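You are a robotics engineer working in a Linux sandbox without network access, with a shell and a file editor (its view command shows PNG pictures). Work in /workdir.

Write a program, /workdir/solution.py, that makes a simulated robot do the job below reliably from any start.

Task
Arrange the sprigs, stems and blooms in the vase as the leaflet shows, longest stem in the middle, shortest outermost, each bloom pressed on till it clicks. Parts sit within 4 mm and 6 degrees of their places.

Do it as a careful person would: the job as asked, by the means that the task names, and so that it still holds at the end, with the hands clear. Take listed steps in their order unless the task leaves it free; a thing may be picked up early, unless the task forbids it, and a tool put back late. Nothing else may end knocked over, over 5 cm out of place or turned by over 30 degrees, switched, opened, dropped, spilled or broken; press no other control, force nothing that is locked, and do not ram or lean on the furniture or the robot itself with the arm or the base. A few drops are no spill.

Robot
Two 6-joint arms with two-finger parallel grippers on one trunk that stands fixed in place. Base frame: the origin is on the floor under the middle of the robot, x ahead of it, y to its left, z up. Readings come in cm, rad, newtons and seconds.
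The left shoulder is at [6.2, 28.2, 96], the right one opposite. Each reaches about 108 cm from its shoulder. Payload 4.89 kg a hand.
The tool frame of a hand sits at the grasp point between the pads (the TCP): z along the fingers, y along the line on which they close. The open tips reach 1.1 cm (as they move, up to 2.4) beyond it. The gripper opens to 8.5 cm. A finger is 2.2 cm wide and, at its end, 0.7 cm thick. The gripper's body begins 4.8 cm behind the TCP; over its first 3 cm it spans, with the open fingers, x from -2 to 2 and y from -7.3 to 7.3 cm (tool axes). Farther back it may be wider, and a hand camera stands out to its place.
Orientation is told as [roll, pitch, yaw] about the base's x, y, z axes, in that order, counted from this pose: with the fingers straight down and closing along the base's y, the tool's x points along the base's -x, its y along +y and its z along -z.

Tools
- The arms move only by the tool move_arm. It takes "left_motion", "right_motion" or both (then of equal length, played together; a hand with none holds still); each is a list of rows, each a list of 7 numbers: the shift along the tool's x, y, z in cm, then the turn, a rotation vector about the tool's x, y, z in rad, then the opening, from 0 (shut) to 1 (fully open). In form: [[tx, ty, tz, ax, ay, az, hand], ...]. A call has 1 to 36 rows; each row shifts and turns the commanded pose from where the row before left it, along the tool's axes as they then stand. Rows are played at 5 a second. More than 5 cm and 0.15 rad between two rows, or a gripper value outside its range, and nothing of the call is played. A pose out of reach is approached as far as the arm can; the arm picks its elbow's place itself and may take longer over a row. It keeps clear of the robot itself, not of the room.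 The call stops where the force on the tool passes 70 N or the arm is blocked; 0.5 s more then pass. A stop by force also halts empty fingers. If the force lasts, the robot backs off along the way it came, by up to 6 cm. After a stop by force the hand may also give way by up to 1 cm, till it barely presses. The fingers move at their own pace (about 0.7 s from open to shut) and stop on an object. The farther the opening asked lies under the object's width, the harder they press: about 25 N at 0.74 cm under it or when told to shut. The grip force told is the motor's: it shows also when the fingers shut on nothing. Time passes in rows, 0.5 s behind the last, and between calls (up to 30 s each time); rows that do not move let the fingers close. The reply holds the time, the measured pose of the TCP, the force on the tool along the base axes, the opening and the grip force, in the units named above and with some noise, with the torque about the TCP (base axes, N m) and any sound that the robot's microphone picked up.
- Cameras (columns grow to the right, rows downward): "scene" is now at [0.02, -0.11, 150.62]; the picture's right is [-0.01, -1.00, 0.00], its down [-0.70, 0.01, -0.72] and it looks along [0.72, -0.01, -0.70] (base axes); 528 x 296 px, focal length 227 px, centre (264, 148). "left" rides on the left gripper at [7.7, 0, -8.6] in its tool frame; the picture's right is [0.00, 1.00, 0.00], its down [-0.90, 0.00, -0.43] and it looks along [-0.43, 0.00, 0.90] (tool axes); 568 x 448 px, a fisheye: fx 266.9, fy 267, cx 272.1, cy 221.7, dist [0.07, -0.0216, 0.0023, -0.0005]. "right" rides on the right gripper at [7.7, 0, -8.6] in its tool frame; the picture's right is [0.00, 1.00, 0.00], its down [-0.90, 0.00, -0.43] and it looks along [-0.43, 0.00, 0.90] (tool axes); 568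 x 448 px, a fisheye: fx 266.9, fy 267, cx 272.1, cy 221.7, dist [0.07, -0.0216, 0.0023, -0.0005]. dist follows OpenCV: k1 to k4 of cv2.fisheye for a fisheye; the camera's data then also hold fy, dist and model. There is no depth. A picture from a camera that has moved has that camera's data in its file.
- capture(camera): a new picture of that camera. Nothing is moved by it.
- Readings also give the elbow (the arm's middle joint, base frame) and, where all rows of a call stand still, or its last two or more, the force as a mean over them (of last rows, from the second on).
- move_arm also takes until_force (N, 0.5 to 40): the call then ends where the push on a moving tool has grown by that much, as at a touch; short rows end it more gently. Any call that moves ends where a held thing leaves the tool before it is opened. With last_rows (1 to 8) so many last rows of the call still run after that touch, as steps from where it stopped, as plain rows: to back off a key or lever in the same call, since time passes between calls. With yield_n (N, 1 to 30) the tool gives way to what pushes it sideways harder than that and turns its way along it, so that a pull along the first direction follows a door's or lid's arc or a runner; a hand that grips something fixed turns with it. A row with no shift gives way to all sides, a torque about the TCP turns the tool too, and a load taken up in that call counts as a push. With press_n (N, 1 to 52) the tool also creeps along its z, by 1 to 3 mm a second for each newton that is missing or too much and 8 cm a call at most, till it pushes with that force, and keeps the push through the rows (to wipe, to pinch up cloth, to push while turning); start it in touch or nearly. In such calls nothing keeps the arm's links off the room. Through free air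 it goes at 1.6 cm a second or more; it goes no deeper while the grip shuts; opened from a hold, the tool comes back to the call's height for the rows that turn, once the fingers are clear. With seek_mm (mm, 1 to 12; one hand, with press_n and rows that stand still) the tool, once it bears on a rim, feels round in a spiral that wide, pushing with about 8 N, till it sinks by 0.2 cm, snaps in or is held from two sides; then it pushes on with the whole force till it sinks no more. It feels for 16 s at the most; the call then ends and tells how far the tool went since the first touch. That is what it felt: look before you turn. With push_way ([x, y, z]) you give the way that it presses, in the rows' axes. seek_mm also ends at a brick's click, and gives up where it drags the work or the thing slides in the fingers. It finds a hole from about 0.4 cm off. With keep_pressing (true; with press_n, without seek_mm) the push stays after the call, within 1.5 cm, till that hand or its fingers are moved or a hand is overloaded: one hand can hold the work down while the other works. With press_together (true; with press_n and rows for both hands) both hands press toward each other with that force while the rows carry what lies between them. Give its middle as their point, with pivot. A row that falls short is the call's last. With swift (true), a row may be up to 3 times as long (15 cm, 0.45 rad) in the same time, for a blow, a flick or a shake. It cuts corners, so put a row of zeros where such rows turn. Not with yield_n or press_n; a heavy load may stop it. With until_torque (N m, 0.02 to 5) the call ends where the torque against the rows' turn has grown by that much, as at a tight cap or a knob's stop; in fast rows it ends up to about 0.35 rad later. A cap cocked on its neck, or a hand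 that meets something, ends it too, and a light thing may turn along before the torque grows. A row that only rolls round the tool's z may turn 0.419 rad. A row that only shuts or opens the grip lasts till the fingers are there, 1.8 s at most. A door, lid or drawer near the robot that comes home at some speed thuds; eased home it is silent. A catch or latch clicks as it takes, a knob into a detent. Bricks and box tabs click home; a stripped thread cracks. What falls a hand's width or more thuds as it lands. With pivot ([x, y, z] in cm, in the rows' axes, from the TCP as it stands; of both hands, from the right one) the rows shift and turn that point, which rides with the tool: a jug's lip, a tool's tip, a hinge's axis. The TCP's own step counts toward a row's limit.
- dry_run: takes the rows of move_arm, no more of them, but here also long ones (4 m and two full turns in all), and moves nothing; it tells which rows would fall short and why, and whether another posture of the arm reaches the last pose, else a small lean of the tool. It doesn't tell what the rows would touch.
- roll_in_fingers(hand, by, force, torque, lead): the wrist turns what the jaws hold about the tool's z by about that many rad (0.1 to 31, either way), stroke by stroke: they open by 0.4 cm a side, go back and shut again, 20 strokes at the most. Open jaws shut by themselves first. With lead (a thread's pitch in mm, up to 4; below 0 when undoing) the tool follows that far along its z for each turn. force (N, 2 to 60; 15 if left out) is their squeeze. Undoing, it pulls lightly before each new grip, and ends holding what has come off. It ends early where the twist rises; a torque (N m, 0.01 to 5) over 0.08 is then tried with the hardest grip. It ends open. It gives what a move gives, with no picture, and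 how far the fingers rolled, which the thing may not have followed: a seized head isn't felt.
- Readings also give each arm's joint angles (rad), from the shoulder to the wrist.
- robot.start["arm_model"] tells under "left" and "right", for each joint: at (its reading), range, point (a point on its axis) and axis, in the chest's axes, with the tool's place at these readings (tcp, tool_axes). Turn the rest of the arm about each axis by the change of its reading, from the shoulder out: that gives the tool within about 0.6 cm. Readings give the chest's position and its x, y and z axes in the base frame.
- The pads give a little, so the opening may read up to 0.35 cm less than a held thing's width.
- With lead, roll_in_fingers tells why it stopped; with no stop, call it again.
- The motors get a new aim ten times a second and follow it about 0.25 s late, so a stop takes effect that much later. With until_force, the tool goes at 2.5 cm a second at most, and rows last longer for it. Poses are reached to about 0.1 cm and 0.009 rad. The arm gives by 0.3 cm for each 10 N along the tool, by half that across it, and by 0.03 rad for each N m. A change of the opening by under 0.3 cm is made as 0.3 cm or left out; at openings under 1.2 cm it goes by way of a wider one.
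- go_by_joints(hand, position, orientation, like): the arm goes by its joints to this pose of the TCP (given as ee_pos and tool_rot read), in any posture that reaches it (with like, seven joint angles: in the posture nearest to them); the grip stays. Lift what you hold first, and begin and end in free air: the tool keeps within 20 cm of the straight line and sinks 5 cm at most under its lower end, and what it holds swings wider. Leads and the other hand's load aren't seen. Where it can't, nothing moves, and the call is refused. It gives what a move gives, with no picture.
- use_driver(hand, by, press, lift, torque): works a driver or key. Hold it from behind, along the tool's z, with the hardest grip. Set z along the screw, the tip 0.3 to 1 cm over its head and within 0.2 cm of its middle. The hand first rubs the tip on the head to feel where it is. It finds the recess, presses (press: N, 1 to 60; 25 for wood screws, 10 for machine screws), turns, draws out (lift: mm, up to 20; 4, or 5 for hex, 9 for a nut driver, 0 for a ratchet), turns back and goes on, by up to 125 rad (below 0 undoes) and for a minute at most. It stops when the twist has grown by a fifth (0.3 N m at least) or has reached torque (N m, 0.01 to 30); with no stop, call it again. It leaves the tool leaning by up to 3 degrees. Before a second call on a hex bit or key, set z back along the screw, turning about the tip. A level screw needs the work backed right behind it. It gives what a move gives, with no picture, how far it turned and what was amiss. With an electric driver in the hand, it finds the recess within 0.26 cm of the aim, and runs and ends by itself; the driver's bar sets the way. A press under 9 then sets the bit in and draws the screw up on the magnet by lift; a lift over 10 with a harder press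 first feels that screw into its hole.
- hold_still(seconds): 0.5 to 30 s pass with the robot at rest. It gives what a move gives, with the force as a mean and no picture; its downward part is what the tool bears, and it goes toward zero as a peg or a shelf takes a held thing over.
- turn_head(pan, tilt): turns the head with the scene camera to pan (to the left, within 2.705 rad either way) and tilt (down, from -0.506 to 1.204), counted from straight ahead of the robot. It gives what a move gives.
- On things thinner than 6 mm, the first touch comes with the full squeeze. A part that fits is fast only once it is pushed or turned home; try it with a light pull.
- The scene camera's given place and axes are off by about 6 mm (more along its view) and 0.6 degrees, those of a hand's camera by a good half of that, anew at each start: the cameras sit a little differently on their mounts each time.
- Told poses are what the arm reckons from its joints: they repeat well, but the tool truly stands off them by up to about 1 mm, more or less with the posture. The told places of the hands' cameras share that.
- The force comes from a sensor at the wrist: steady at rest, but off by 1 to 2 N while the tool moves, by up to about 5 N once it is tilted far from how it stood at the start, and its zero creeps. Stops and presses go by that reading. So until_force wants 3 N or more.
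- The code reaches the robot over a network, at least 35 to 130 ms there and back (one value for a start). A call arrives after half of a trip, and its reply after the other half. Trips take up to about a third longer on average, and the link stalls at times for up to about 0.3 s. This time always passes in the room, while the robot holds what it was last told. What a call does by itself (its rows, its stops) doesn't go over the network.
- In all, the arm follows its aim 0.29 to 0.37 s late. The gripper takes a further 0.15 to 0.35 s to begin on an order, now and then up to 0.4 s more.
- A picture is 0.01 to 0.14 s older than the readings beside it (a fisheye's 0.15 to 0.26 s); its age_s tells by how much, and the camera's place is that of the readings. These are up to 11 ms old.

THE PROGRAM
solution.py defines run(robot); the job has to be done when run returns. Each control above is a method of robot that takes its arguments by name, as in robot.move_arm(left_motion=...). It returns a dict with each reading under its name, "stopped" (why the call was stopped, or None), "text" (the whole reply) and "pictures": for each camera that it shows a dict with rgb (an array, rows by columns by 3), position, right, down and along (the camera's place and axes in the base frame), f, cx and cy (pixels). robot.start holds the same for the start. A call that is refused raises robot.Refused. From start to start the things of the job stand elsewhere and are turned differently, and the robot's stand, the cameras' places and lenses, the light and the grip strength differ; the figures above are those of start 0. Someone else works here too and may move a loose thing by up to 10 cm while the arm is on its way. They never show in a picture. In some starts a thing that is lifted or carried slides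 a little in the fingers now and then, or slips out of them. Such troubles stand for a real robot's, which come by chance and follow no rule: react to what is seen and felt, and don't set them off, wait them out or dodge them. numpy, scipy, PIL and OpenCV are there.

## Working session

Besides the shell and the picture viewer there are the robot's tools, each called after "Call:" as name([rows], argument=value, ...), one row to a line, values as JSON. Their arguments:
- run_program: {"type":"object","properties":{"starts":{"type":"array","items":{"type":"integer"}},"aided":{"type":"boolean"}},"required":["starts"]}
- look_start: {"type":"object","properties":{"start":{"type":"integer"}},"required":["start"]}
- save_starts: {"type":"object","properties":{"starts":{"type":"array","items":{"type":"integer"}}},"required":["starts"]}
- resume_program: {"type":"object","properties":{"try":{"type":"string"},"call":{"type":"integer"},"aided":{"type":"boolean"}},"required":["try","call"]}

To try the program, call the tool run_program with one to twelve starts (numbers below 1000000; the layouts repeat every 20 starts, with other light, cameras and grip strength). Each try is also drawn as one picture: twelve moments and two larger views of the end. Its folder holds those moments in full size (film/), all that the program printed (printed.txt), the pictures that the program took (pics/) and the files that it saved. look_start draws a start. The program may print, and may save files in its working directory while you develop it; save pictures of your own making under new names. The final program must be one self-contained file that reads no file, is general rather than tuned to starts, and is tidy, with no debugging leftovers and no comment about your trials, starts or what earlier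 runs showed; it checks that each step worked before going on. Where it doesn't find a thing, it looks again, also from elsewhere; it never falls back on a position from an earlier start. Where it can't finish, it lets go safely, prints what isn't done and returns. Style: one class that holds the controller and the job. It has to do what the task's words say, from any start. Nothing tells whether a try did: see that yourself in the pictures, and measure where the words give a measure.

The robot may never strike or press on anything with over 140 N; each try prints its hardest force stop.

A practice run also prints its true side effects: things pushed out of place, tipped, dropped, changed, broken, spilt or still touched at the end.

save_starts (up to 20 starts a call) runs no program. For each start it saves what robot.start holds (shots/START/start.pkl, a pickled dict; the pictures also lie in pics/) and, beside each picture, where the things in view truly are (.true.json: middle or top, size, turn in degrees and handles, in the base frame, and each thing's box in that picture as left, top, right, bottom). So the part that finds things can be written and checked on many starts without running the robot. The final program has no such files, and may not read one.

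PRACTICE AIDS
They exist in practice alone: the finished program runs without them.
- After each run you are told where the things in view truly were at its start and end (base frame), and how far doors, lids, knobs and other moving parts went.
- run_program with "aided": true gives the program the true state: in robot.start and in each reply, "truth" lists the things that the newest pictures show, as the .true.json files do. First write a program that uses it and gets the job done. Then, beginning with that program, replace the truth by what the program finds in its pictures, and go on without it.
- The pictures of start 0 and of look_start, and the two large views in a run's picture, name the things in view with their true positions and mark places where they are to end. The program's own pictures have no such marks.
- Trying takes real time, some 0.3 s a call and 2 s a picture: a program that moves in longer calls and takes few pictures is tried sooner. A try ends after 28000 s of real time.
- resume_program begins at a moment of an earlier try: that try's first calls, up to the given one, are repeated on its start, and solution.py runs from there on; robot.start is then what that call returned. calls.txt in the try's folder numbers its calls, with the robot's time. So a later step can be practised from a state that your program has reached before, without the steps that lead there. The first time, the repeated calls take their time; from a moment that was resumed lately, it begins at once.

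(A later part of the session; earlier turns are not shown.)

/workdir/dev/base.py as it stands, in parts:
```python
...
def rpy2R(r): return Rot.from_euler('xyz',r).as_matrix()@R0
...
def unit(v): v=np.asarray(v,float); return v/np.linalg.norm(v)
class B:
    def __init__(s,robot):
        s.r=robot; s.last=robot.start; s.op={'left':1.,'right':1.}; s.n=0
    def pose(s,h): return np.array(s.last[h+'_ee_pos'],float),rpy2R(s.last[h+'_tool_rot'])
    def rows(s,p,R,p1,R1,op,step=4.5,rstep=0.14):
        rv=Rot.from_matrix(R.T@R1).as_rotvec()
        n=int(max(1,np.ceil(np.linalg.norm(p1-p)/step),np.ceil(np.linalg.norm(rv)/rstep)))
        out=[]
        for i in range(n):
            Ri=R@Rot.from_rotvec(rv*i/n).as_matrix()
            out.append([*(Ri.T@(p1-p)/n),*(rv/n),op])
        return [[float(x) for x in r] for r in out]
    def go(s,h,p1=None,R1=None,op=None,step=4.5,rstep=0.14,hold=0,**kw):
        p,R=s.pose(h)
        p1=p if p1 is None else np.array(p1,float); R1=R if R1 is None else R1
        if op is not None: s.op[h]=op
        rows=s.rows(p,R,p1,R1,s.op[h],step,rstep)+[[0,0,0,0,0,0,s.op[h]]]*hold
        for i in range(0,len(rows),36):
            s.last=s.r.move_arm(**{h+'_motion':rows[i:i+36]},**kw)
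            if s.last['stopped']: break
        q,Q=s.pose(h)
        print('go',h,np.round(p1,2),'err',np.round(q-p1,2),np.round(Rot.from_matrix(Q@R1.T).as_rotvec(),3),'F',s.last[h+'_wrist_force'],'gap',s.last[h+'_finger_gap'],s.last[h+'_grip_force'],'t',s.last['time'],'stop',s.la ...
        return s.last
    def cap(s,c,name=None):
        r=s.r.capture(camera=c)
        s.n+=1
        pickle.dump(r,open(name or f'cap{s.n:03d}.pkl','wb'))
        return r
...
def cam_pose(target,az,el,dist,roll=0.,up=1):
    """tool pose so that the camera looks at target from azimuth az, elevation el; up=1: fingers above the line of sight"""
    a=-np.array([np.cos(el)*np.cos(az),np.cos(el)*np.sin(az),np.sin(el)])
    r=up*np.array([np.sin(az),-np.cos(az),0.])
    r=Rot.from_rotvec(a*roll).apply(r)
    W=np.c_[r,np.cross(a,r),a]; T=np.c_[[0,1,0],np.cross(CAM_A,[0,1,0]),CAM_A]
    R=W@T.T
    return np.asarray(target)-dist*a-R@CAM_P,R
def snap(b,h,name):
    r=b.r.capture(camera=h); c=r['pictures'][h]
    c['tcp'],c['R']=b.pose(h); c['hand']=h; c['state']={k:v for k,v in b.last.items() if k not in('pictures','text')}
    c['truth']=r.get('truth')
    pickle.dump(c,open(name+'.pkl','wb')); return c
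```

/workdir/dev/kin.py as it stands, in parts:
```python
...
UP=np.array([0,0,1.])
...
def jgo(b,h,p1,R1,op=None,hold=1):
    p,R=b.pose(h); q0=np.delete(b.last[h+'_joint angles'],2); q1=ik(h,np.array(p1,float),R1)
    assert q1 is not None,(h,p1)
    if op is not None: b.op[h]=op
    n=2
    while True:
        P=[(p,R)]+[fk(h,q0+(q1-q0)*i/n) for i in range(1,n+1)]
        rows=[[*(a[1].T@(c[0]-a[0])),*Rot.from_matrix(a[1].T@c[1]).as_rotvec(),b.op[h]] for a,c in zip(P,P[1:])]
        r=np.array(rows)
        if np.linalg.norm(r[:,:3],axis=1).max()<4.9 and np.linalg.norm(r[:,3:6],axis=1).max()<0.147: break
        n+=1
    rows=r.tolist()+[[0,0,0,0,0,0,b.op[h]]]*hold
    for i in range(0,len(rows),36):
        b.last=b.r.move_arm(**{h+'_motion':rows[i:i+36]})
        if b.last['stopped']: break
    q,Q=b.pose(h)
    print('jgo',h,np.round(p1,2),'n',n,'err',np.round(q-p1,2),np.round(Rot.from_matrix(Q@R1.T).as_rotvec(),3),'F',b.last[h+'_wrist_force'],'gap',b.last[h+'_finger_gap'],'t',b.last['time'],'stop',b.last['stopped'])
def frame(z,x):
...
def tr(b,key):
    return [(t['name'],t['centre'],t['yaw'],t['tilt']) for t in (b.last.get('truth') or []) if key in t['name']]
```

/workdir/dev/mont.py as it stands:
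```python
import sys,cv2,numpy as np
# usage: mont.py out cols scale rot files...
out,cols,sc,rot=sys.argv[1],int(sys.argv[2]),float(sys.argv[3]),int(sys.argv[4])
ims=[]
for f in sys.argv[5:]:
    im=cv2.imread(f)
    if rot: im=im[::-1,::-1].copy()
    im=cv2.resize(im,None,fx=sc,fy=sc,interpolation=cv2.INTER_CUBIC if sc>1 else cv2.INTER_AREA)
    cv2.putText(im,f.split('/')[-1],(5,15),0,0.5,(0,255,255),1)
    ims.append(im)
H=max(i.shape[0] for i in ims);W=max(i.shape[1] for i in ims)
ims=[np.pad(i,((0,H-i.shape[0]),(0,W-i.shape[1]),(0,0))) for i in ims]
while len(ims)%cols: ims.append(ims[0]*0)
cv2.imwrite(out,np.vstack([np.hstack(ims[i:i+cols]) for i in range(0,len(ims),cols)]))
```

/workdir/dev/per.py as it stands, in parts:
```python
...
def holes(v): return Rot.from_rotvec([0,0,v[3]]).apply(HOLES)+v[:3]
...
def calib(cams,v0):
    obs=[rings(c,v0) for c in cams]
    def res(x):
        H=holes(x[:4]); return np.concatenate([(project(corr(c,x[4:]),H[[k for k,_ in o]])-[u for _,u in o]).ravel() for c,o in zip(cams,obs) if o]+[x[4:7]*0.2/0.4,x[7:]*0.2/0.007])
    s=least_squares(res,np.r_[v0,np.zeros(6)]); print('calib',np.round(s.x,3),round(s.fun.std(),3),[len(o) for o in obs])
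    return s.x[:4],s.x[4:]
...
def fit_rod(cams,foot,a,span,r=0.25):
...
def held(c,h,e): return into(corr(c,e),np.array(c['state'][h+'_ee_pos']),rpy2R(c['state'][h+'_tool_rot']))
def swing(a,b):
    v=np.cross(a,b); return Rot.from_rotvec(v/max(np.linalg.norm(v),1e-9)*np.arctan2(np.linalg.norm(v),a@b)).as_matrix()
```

```bash
cd /workdir; tail -4 runs/005_start0/calls.txt; python3 - <<'E'
import re
s=open('dev/base.py').read()
s=s.replace("print('go',h","log('go',h").replace("class B:","def log(*a): print(*a,file=open('log.txt','a'))\nclass B:")
open('dev/base.py','w').write(s)
s=open('dev/kin.py').read().replace("print('jgo'","log('jgo'"); open('dev/kin.py','w').write(s)
E
cat > dev/e4.py <<'E'
def run(robot):
    b=B(robot); D=np.radians; b.op['right']=0.; dn=rpy2R([0,0,0]); np.set_printoptions(precision=3,suppress=True)
    v=np.array([69.3,3.6,80.5,D(-105)]); E={}; VV={}
    jgo(b,'left',[50,35,105],dn)
    for h in ('right','left'):
        cs=[]
        for k,(az,el,d,ro) in enumerate([(180,70,28,0.9),(150,45,27,0.2),(210,45,27,-0.2),(180,70,28,-0.9)]):
            p,R=cam_pose(v[:3],D(az),D(el),d,ro); jgo(b,h,p,R,hold=2); cs.append(snap(b,h,f'{h}{k}'))
        VV[h],E[h]=calib(cs,v)
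        jgo(b,h,[50,35 if h=='left' else -35,105],dn)
    v=VV['left']; H=holes(v)[4]
    foot,a=np.array([4.9,0,9.3]),np.array([-.5,0,-.866])
    R=rpy2R([0,D(-30),0]); p=H+[0,0,1.5]-R@foot
    jgo(b,'right',p+[0,0,6],R); b.go('right',p,R,hold=2)
    for i in range(4):
        b.go('right',p,R); print('repeat',b.pose('right')[0]-p,Rot.from_matrix(b.pose('right')[1]@R.T).as_rotvec())
    cs=[]
    for k,az in enumerate((140,85)):
        q,Q=cam_pose(H+[0,0,5],D(az),D(25),22); jgo(b,'left',q,Q,hold=2); cs.append(snap(b,'left',f'o{k}'))
    own=snap(b,'right','own')
    foot,a=fit_rod([held(c,'right',E['left']) for c in cs],foot,a,6.5)
    fit_rod([held(c,'right',E['left']) for c in cs]+[held(own,'right',E['right'])],foot,a,6.5)
    pickle.dump((E,VV,foot,a),open('est.pkl','wb'))
    R=swing(R@a,UP)@R; p=H-R@foot
    def tip(): q,Q=b.pose('right'); return q+Q@foot-H
    for off in ([0.3,0,0],[0,0.2,0],[0.12,0,0],[-0.12,0,0],[0,0.12,0],[0,-0.12,0],[0,0,0]):
        b.go('right',p+off+[0,0,0.5],R,hold=1); t=tip()
        r=b.go('right',p+off+[0,0,-0.8],R,step=0.15,until_force=4)
        print(off,'from',t,'to',tip(),r['right_wrist_force'],r['stopped'])
    for d in np.arange(1.2,6,0.4):
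        r=b.go('right',p+[0,0,-d],R,step=0.15,hold=2)
        print(round(d,1),tip(),r['right_wrist_force'],r['right_moment'],r['stopped'],[l for l in r['text'].split('\n') if not l.startswith(('left','right','chest','head','time'))],tr(b,'short'))
        if r['right_wrist_force'][2]>20 or r['stopped']: break
    snap(b,'left','in')
E
cat dev/base.py dev/kin.py dev/per.py dev/e4.py > solution.py
```

```text
24 40.4 s capture
25 44.0 s move_arm
26 44.0 s capture
27 44.1 s capture
```

Call:
resume_program(try="005_start0", call=25, aided=true)

```text
start 0: the program ran to its end; ended at 144 s after 57 calls; force stops 11, the hardest at 103 N; side effects: sl stem0 is still touched; pressed on the robot itself with the arm or base; picture: runs/006_start0/film.png
truly, at the start (base frame, cm): blue and white vase middle [69.3, 3.6, 77.2], turned -105.0 degrees; short flower stem middle [83.2, 29.0, 76.4], turned -97.0 degrees; medium flower stem middle [84.8, 42.4, 76.4], turned -97.0 degrees; long flower stem middle [83.7, 33.5, 76.4], turned -97.0 degrees; medium flower stem middle [82.7, 24.5, 76.4], turned -97.0 degrees; short flower stem middle [84.3, 37.9, 76.4], turned -97.0 degrees; leaf sprig middle [89.3, -11.7, 75.2], turned 142.0 degrees; leaf sprig middle [80.1, -18.2, 75.6], turned -145.0 degrees; leaf sprig middle [85.5, -31.4, 80.3], turned -130.0 degrees; pink bloom middle [77.8, -30.8, 76.8], turned 124.0 degrees; yellow bloom middle [65.7, -13.7, 75.9], turned -6.0 degrees; orange bloom middle [72.0, -9.0, 76.6], turned 27.0 degrees; purple bloom middle [70.0, -31.5, 76.8], turned -180.0 degrees; red bloom middle [68.7, -22.6, 76.8], turned 4.0 degrees; stem board middle [83.7, 33.5, 75.2], turned -97.0 degrees; bloom board middle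 [77.5, -23.5, 75.5], turned -90.0 degrees
truly, at the end (base frame, cm): blue and white vase middle [69.3, 3.6, 77.2], turned -105.0 degrees; short flower stem middle [65.0, -3.0, 87.4], turned -96.0 degrees; medium flower stem middle [84.8, 42.4, 76.4], turned -97.0 degrees; long flower stem middle [83.7, 33.5, 76.4], turned -97.0 degrees; medium flower stem middle [82.7, 24.5, 76.4], turned -97.0 degrees; short flower stem middle [84.3, 37.9, 76.4], turned -97.0 degrees; leaf sprig middle [89.3, -11.7, 75.2], turned 142.0 degrees; leaf sprig middle [80.1, -18.2, 75.6], turned -145.0 degrees; leaf sprig middle [85.5, -31.4, 80.3], turned -130.0 degrees; pink bloom middle [77.8, -30.8, 76.8], turned 124.0 degrees; yellow bloom middle [65.7, -13.7, 75.9], turned -6.0 degrees; orange bloom middle [72.0, -9.0, 76.6], turned 27.0 degrees; purple bloom middle [70.0, -31.5, 76.8], turned -180.0 degrees; red bloom middle [68.7, -22.6, 76.8], turned 4.0 degrees; bloom board middle [77.5, -23.5, 75.5], turned -90.0 degrees; flower leaflet middle [108.3, 0.8, 87.3], turned -92.0 degrees
ort flower stem', [84.3, 37.9, 76.4], -97.0, 90)]
2.4 [-0.445  0.034 -1.063] [4.3, 4.5, 9.9] [0.05, 1.46, -0.69] None ['hardest press of base, trunk or arm so far: 274 N', 'stops so far: 14, the hardest at 103 N'] [('short flower stem', [65.0, -3.0, 87.4], -95.0, 1), ('short flower stem', [84.3, 37.9, 76.4], -97.0, 90)]
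2.8 [-0.445  0.034 -1.063] [4.3, 4.6, 10.1] [0.02, 1.47, -0.69] None ['hardest press of base, trunk or arm so far: 274 N', 'stops so far: 14, the hardest at 103 N'] [('short flower stem', [65.0, -3.0, 87.4], -95.0, 1), ('short flower stem', [84.3, 37.9, 76.4], -97.0, 90)]
3.2 [-0.445  0.034 -1.063] [4.4, 4.8, 9.8] [0.02, 1.46, -0.72] None ['hardest press of base, trunk or arm so far: 274 N', 'stops so far: 14, the hardest at 103 N'] [('short flower stem', [65.0, -3.0, 87.4], -95.0, 1), ('short flower stem', [84.3, 37.9, 76.4], -97.0, 90)]
3.6 [-0.445  0.034 -1.063] [4.6, 4.6, 10.1] [0.03, 1.53, -0.71] None ['hardest press of base, trunk or arm so far: 274 N', 'stops so far: 14, the hardest at 103 N'] [('short flower stem', [65.0, -3.0, 87.4], -95.0, 1), ('short flower stem', [84.3, 37.9, 76.4], -97.0, 90)]
4.0 [-0.445  0.034 -1.063] [4.3, 4.6, 9.9] [0.03, 1.46, -0.71] None ['hardest press of base, trunk or arm so far: 274 N', 'stops so far: 14, the hardest at 103 N'] [('short flower stem', [65.0, -3.0, 87.4], -95.0, 1), ('short flower stem', [84.3, 37.9, 76.4], -97.0, 90)]
4.4 [-0.445  0.034 -1.063] [4.3, 4.7, 10.0] [0.03, 1.47, -0.72] None ['hardest press of base, trunk or arm so far: 274 N', 'stops so far: 14, the hardest at 103 N'] [('short flower stem', [65.0, -3.0, 87.4], -96.0, 1), ('short flower stem', [84.3, 37.9, 76.4], -97.0, 90)]
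4.8 [-0.445  0.034 -1.073] [4.4, 4.6, 9.6] [0.03, 1.47, -0.71] None ['hardest press of base, trunk or arm so far: 274 N', 'stops so far: 14, the hardest at 103 N'] [('short flower stem', [65.0, -3.0, 87.4], -96.0, 1), ('short flower stem', [84.3, 37.9, 76.4], -97.0, 90)]
5.2 [-0.445  0.034 -1.073] [4.5, 4.9, 9.6] [0.0, 1.47, -0.75] None ['hardest press of base, trunk or arm so far: 274 N', 'stops so far: 14, the hardest at 103 N'] [('short flower stem', [65.0, -3.0, 87.4], -96.0, 1), ('short flower stem', [84.3, 37.9, 76.4], -97.0, 90)]
5.6 [-0.445  0.034 -1.073] [4.4, 4.7, 9.7] [0.02, 1.47, -0.72] None ['hardest press of base, trunk or arm so far: 274 N', 'stops so far: 14, the hardest at 103 N'] [('short flower stem', [65.0, -3.0, 87.4], -96.0, 1), ('short flower stem', [84.3, 37.9, 76.4], -97.0, 90)]
```

```bash
cd /workdir; head -22 runs/006_start0/printed.txt | cut -c1-250; sed -n '12,26p' runs/006_start0/log.txt | cut -c1-220; python3 dev/mont.py dev/m.png 3 1.0 0 runs/006_start0/film/0[6-9]*.png runs/006_start0/pics/$(ls runs/006_start0/pics | grep png | tail -4 | head -1) runs/006_start0/pics/$(ls runs/006_start0/pics | grep png | tail -3 | head -1)
```

```text
calib [69.346  3.438 80.436 -1.831 -0.46  -0.135  0.117 -0.001  0.011  0.004] 0.198 [6, 5, 7, 0]
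calib [68.988  3.397 80.625 -1.829  0.053  0.056 -0.021 -0.006 -0.    -0.001] 0.143 [8, 8, 8, 8]
repeat [0.368 4.977 3.601] [-0.075 -0.045 -0.192]
repeat [0.148 4.137 2.521] [-0.052 -0.033 -0.114]
repeat [-0.142  2.767  1.741] [-0.056 -0.017 -0.104]
repeat [0.018 2.847 1.201] [-0.034 -0.001 -0.062]
rod [ 2.96 -1.7  13.01] [-0.537 -0.014 -0.843] [ 0.007 -0.001 -0.085 -0.005  0.001  0.086] [(16, np.float64(0.016)), (17, np.float64(0.005))]
rod [ 0.37 -3.51 16.49] [-0.433  0.02  -0.901] [-0.235 -0.301  0.172  0.266  0.136  0.339  0.074  0.097 -0.558] [(15, np.float64(0.015)), (17, np.float64(0.006)), (7, np.float64(0.063))]
[0.3, 0, 0] from [ 2.359 -0.279 -1.89 ] to [ 2.407 -0.27  -1.665] [1.5, 1.5, -0.5] stopped in row 3 (right hand): the force on the tool changed by as much as was asked (hand on the other arm); the commanded pose now lies on the row's line, as far alo
[0, 0.2, 0] from [ 1.376 -0.293 -0.551] to [ 1.424 -0.284 -0.413] [-0.1, 0.5, -0.5] stopped in row 3 (right hand): the force on the tool changed by as much as was asked (hand on the other arm); the commanded pose now lies on the row's line, as far al
[0.12, 0, 0] from [ 0.569 -0.295  0.269] to [ 0.477 -0.358  0.132] [2.0, 0.0, -1.4] stopped in row 4 (right hand): the force on the tool changed by as much as was asked (hand on the other arm); the commanded pose now lies on the row's line, as far al
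[-0.12, 0, 0] from [ 0.05  -0.31   0.411] to [ 0.033 -0.376  0.398] [1.1, 0.2, -0.6] stopped in row 1 (right hand): the force on the tool changed by as much as was asked (hand on the other arm); the commanded pose now lies on the row's line, as far a
[0, 0.12, 0] from [ 0.003 -0.035  0.492] to [-0.1    0.028  0.271] [1.0, 0.4, -1.1] stopped in row 5 (right hand): the force on the tool changed by as much as was asked (hand on the other arm); the commanded pose now lies on the row's line, as far al
[0, -0.12, 0] from [ 0.051 -0.224  0.578] to [-0.085 -0.127  0.237] [1.0, 0.0, -1.3] stopped in row 5 (right hand): the force on the tool changed by as much as was asked (hand on the other arm); the commanded pose now lies on the row's line, as far a
[0, 0, 0] from [ 0.104 -0.039  0.536] to [ 0.057 -0.043  0.326] [2.2, 0.4, -0.3] stopped in row 4 (right hand): the force on the tool changed by as much as was asked (hand on the other arm); the commanded pose now lies on the row's line, as far along
1.2 [-0.427 -0.007 -0.927] [3.7, 3.8, 6.0] [-0.03, 1.06, -0.61] None ['hardest press of base, trunk or arm so far: 274 N', 'stops so far: 14, the hardest at 103 N'] [('short flower stem', [65.0, -3.0, 87.5], -95.0, 1), ('short flower stem', [84.3, 37
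1.6 [-0.445  0.024 -1.063] [4.4, 4.4, 9.8] [0.05, 1.48, -0.7] None ['hardest press of base, trunk or arm so far: 274 N', 'stops so far: 14, the hardest at 103 N'] [('short flower stem', [65.0, -3.0, 87.4], -95.0, 1), ('short flower stem', [84.3, 37.9
2.0 [-0.445  0.034 -1.063] [4.6, 4.8, 9.7] [0.0, 1.5, -0.73] None ['hardest press of base, trunk or arm so far: 274 N', 'stops so far: 14, the hardest at 103 N'] [('short flower stem', [65.0, -3.0, 87.4], -95.0, 1), ('short flower stem', [84.3, 37.9,
2.4 [-0.445  0.034 -1.063] [4.3, 4.5, 9.9] [0.05, 1.46, -0.69] None ['hardest press of base, trunk or arm so far: 274 N', 'stops so far: 14, the hardest at 103 N'] [('short flower stem', [65.0, -3.0, 87.4], -95.0, 1), ('short flower stem', [84.3, 37.
2.8 [-0.445  0.034 -1.063] [4.3, 4.6, 10.1] [0.02, 1.47, -0.69] None ['hardest press of base, trunk or arm so far: 274 N', 'stops so far: 14, the hardest at 103 N'] [('short flower stem', [65.0, -3.0, 87.4], -95.0, 1), ('short flower stem', [84.3, 37
3.2 [-0.445  0.034 -1.063] [4.4, 4.8, 9.8] [0.02, 1.46, -0.72] None ['hardest press of base, trunk or arm so far: 274 N', 'stops so far: 14, the hardest at 103 N'] [('short flower stem', [65.0, -3.0, 87.4], -95.0, 1), ('short flower stem', [84.3, 37.
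3.6 [-0.445  0.034 -1.063] [4.6, 4.6, 10.1] [0.03, 1.53, -0.71] None ['hardest press of base, trunk or arm so far: 274 N', 'stops so far: 14, the hardest at 103 N'] [('short flower stem', [65.0, -3.0, 87.4], -95.0, 1), ('short flower stem', [84.3, 37
jgo right [68.28 -4.8  98.63] n 3 err [-0.68  7.65 -0.51] [-0.136 -0.029 -0.302] F [1.4, 1.6, -1.8] gap 0.56 t 60.0 stop stopped in row 3 (left hand): the force on the tool passed its limit at 91 N (the readings are from
go right [68.28 -4.8  92.63] err [-0.1   6.31  4.59] [-0.117 -0.051 -0.266] F [3.1, 1.4, -1.4] gap 0.56 22.4 t 61.2 stop stopped in row 3 (left hand): the force on the tool passed its limit at 71 N (the readings are from
go right [68.28 -4.8  92.63] err [0.37 4.98 3.6 ] [-0.075 -0.045 -0.192] F [0.9, 2.7, -0.6] gap 0.56 22.2 t 62.5 stop stopped in row 3 (left hand): the force on the tool passed its limit at 94 N (the readings are from af
go right [68.28 -4.8  92.63] err [0.15 4.14 2.52] [-0.052 -0.033 -0.114] F [-0.8, 1.9, -0.9] gap 0.56 22.3 t 64.0 stop stopped in row 2 (right hand): the force on the tool passed its limit at 70 N (the readings are from 
go right [68.28 -4.8  92.63] err [-0.14  2.77  1.74] [-0.056 -0.017 -0.104] F [-1.0, 54.3, 10.1] gap 0.56 22.5 t 65.1 stop None
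go right [68.28 -4.8  92.63] err [0.02 2.85 1.2 ] [-0.034 -0.001 -0.062] F [1.0, 3.6, -3.1] gap 0.56 22.7 t 66.0 stop stopped in row 1 (right hand): the force on the tool passed its limit at 84 N (the readings are from a
jgo left [62.16  0.68 93.18] n 4 err [-2.05 -0.3   2.38] [-0.097 -0.032  0.074] F [-3.6, -2.0, -1.0] gap 8.56 t 67.6 stop stopped in row 6 (right hand): the force on the tool passed its limit at 70 N (the readings are fr
jgo left [69.43  3.7  93.18] n 9 err [-7.79 -3.64  1.23] [-0.056 -0.003  0.681] F [-24.5, -9.0, 4.6] gap 8.68 t 69.3 stop stopped in row 6 (left hand): the force on the tool passed its limit at 80 N (the readings are fro
go right [64.49 -2.91 93.66] err [ 3.96 -0.09 -1.89] [ 0.053  0.109 -0.247] F [2.1, -0.1, -2.4] gap 0.56 22.9 t 71.0 stop stopped in row 3 (left hand): the force on the tool passed its limit at 85 N (the readings are fro
go right [64.49 -2.91 92.36] err [ 3.9  -0.12 -0.38] [ 0.057  0.102 -0.244] F [1.5, 1.5, -0.5] gap 0.56 22.6 t 72.2 stop stopped in row 3 (right hand): the force on the tool changed by as much as was asked (hand on the o
go right [64.19 -2.71 93.66] err [ 2.65 -0.31 -0.69] [ 0.037  0.073 -0.172] F [3.0, -1.3, -2.3] gap 0.56 22.5 t 73.5 stop stopped in row 3 (left hand): the force on the tool passed its limit at 78 N (the readings are fro
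go right [64.19 -2.71 92.36] err [ 2.62 -0.25  0.72] [ 0.032  0.068 -0.166] F [-0.1, 0.5, -0.5] gap 0.56 22.6 t 74.7 stop stopped in row 3 (right hand): the force on the tool changed by as much as was asked (hand on the 
go right [64.31 -2.91 93.66] err [ 1.18 -0.04 -0.03] [ 0.013  0.041 -0.102] F [45.0, 15.9, -4.0] gap 0.56 22.4 t 76.0 stop None
go right [64.31 -2.91 92.36] err [ 1.12 -0.09  1.14] [ 0.01   0.045 -0.098] F [2.0, 0.0, -1.4] gap 0.56 22.8 t 77.4 stop stopped in row 4 (right hand): the force on the tool changed by as much as was asked (hand on the o
go right [64.07 -2.91 93.66] err [ 0.67 -0.05  0.04] [ 0.001  0.029 -0.066] F [25.1, 6.9, -0.8] gap 0.56 22.6 t 78.5 stop None
```

View /workdir/dev/m.png

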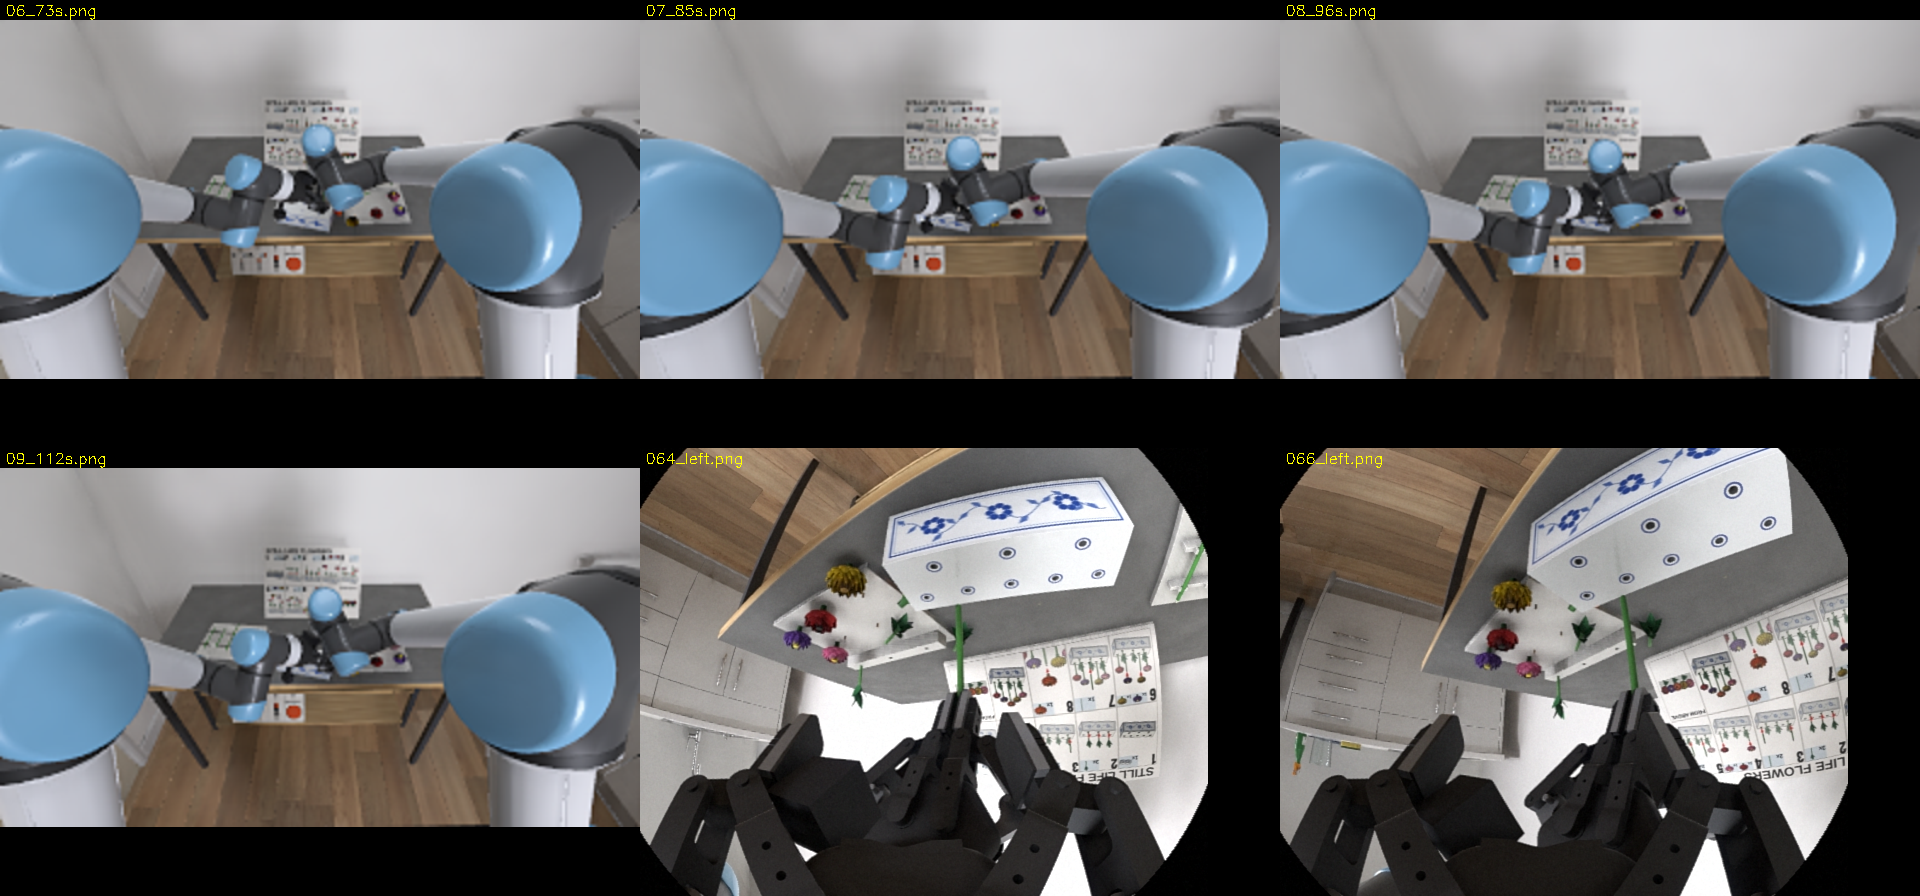

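```bash
cd /workdir; sed -n '1,12p' runs/006_start0/log.txt | cut -c1-420; sed -n '13p;23p' runs/006_start0/log.txt | cut -c130-700; sed -n '9p' runs/006_start0/printed.txt; sed -n '24,30p' runs/006_start0/calls.txt
```

```text
jgo left [ 50  35 105] n 10 err [  8.19 -24.62  -2.19] [-0.256 -0.731 -0.511] F [-7.9, 7.2, 1.2] gap 8.6 t 45.4 stop stopped in row 5 (right hand): the force on the tool passed its limit at 103 N (the readings are from after the stop) (hand on the other arm); the commanded pose is now the measured one
jgo right [65.41  1.06 97.09] n 6 err [-0.33  0.14  0.09] [ 0.008 -0.009  0.033] F [-0.7, -0.5, -0.3] gap 0.56 t 47.7 stop None
jgo right [61.18  7.55 94.01] n 4 err [ 1.08 -1.9   0.11] [ 0.111  0.107 -0.007] F [3.2, -1.7, 1.7] gap 0.56 t 49.3 stop None
jgo right [61.18 -0.35 94.01] n 10 err [1.27 4.16 0.95] [ 0.087  0.007 -0.833] F [0.6, 13.2, -1.6] gap 0.56 t 51.3 stop stopped in row 7 (right hand): the arm was blocked (hand on the other arm); the commanded pose is now the measured one
jgo right [65.41  6.14 97.09] n 8 err [-4.52 -1.22 -4.01] [ 0.358 -0.525 -0.73 ] F [-9.3, 2.5, -4.5] gap 0.56 t 52.7 stop stopped in row 4 (right hand): the arm was blocked (hand on the other arm); the commanded pose is now the measured one
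jgo right [ 50 -35 105] n 12 err [14.73 38.29 -7.49] [-0.154 -0.552 -0.143] F [-2.2, 0.5, 0.4] gap 0.56 t 53.6 stop stopped in row 2 (right hand): the arm was blocked (hand on the other arm); the commanded pose is now the measured one
jgo left [65.41  1.06 97.09] n 10 err [-9.08  5.73  3.81] [-1.005 -0.62   0.208] F [-1.2, 0.0, 2.2] gap 8.52 t 54.6 stop None
jgo left [61.18  7.55 94.01] n 5 err [-4.86 -0.77  6.89] [-0.542 -0.318  0.117] F [-2.0, 0.6, 1.9] gap 8.52 t 55.6 stop None
jgo left [61.18 -0.35 94.01] n 10 err [-4.86  7.13  6.89] [ 0.046 -0.591 -1.098] F [-1.9, 1.1, 1.8] gap 8.52 t 56.6 stop None
jgo left [65.41  6.14 97.09] n 11 err [-9.09  0.64  3.81] [ 0.318 -1.117 -1.036] F [-1.4, 0.2, 1.5] gap 8.52 t 57.6 stop None
jgo left [ 50  35 105] n 8 err [  8.27 -22.11  -4.38] [-0.26  -0.688 -0.305] F [1.3, -1.2, 3.6] gap 8.52 t 59.0 stop stopped in row 4 (right hand): the force on the tool passed its limit at 102 N (the readings are from after the stop) (hand on the other arm); the commanded pose is now the measured one
jgo right [68.28 -4.8  98.63] n 3 err [-0.68  7.65 -0.51] [-0.136 -0.029 -0.302] F [1.4, 1.6, -1.8] gap 0.56 t 60.0 stop stopped in row 3 (left hand): the force on the tool passed its limit at 91 N (the readings are from after the stop) (hand on the other arm); the commanded pose is now the measured one
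in row 3 (left hand): the force on the tool passed its limit at 71 N (the readings are from after the stop) (hand on the other arm); the commanded pose is now the measured one
 in row 3 (right hand): the force on the tool changed by as much as was asked (hand on the other arm); the commanded pose now lies on the row's line, as far along as the tool got
[0.3, 0, 0] from [ 2.359 -0.279 -1.89 ] to [ 2.407 -0.27  -1.665] [1.5, 1.5, -0.5] stopped in row 3 (right hand): the force on the tool changed by as much as was asked (hand on the other arm); the commanded pose now lies on the row's line, as far along as the tool got
24 40.4 s capture
25 44.0 s move_arm
26 45.4 s move_arm
27 47.7 s move_arm
28 47.8 s capture
29 49.3 s move_arm
30 49.4 s capture
```

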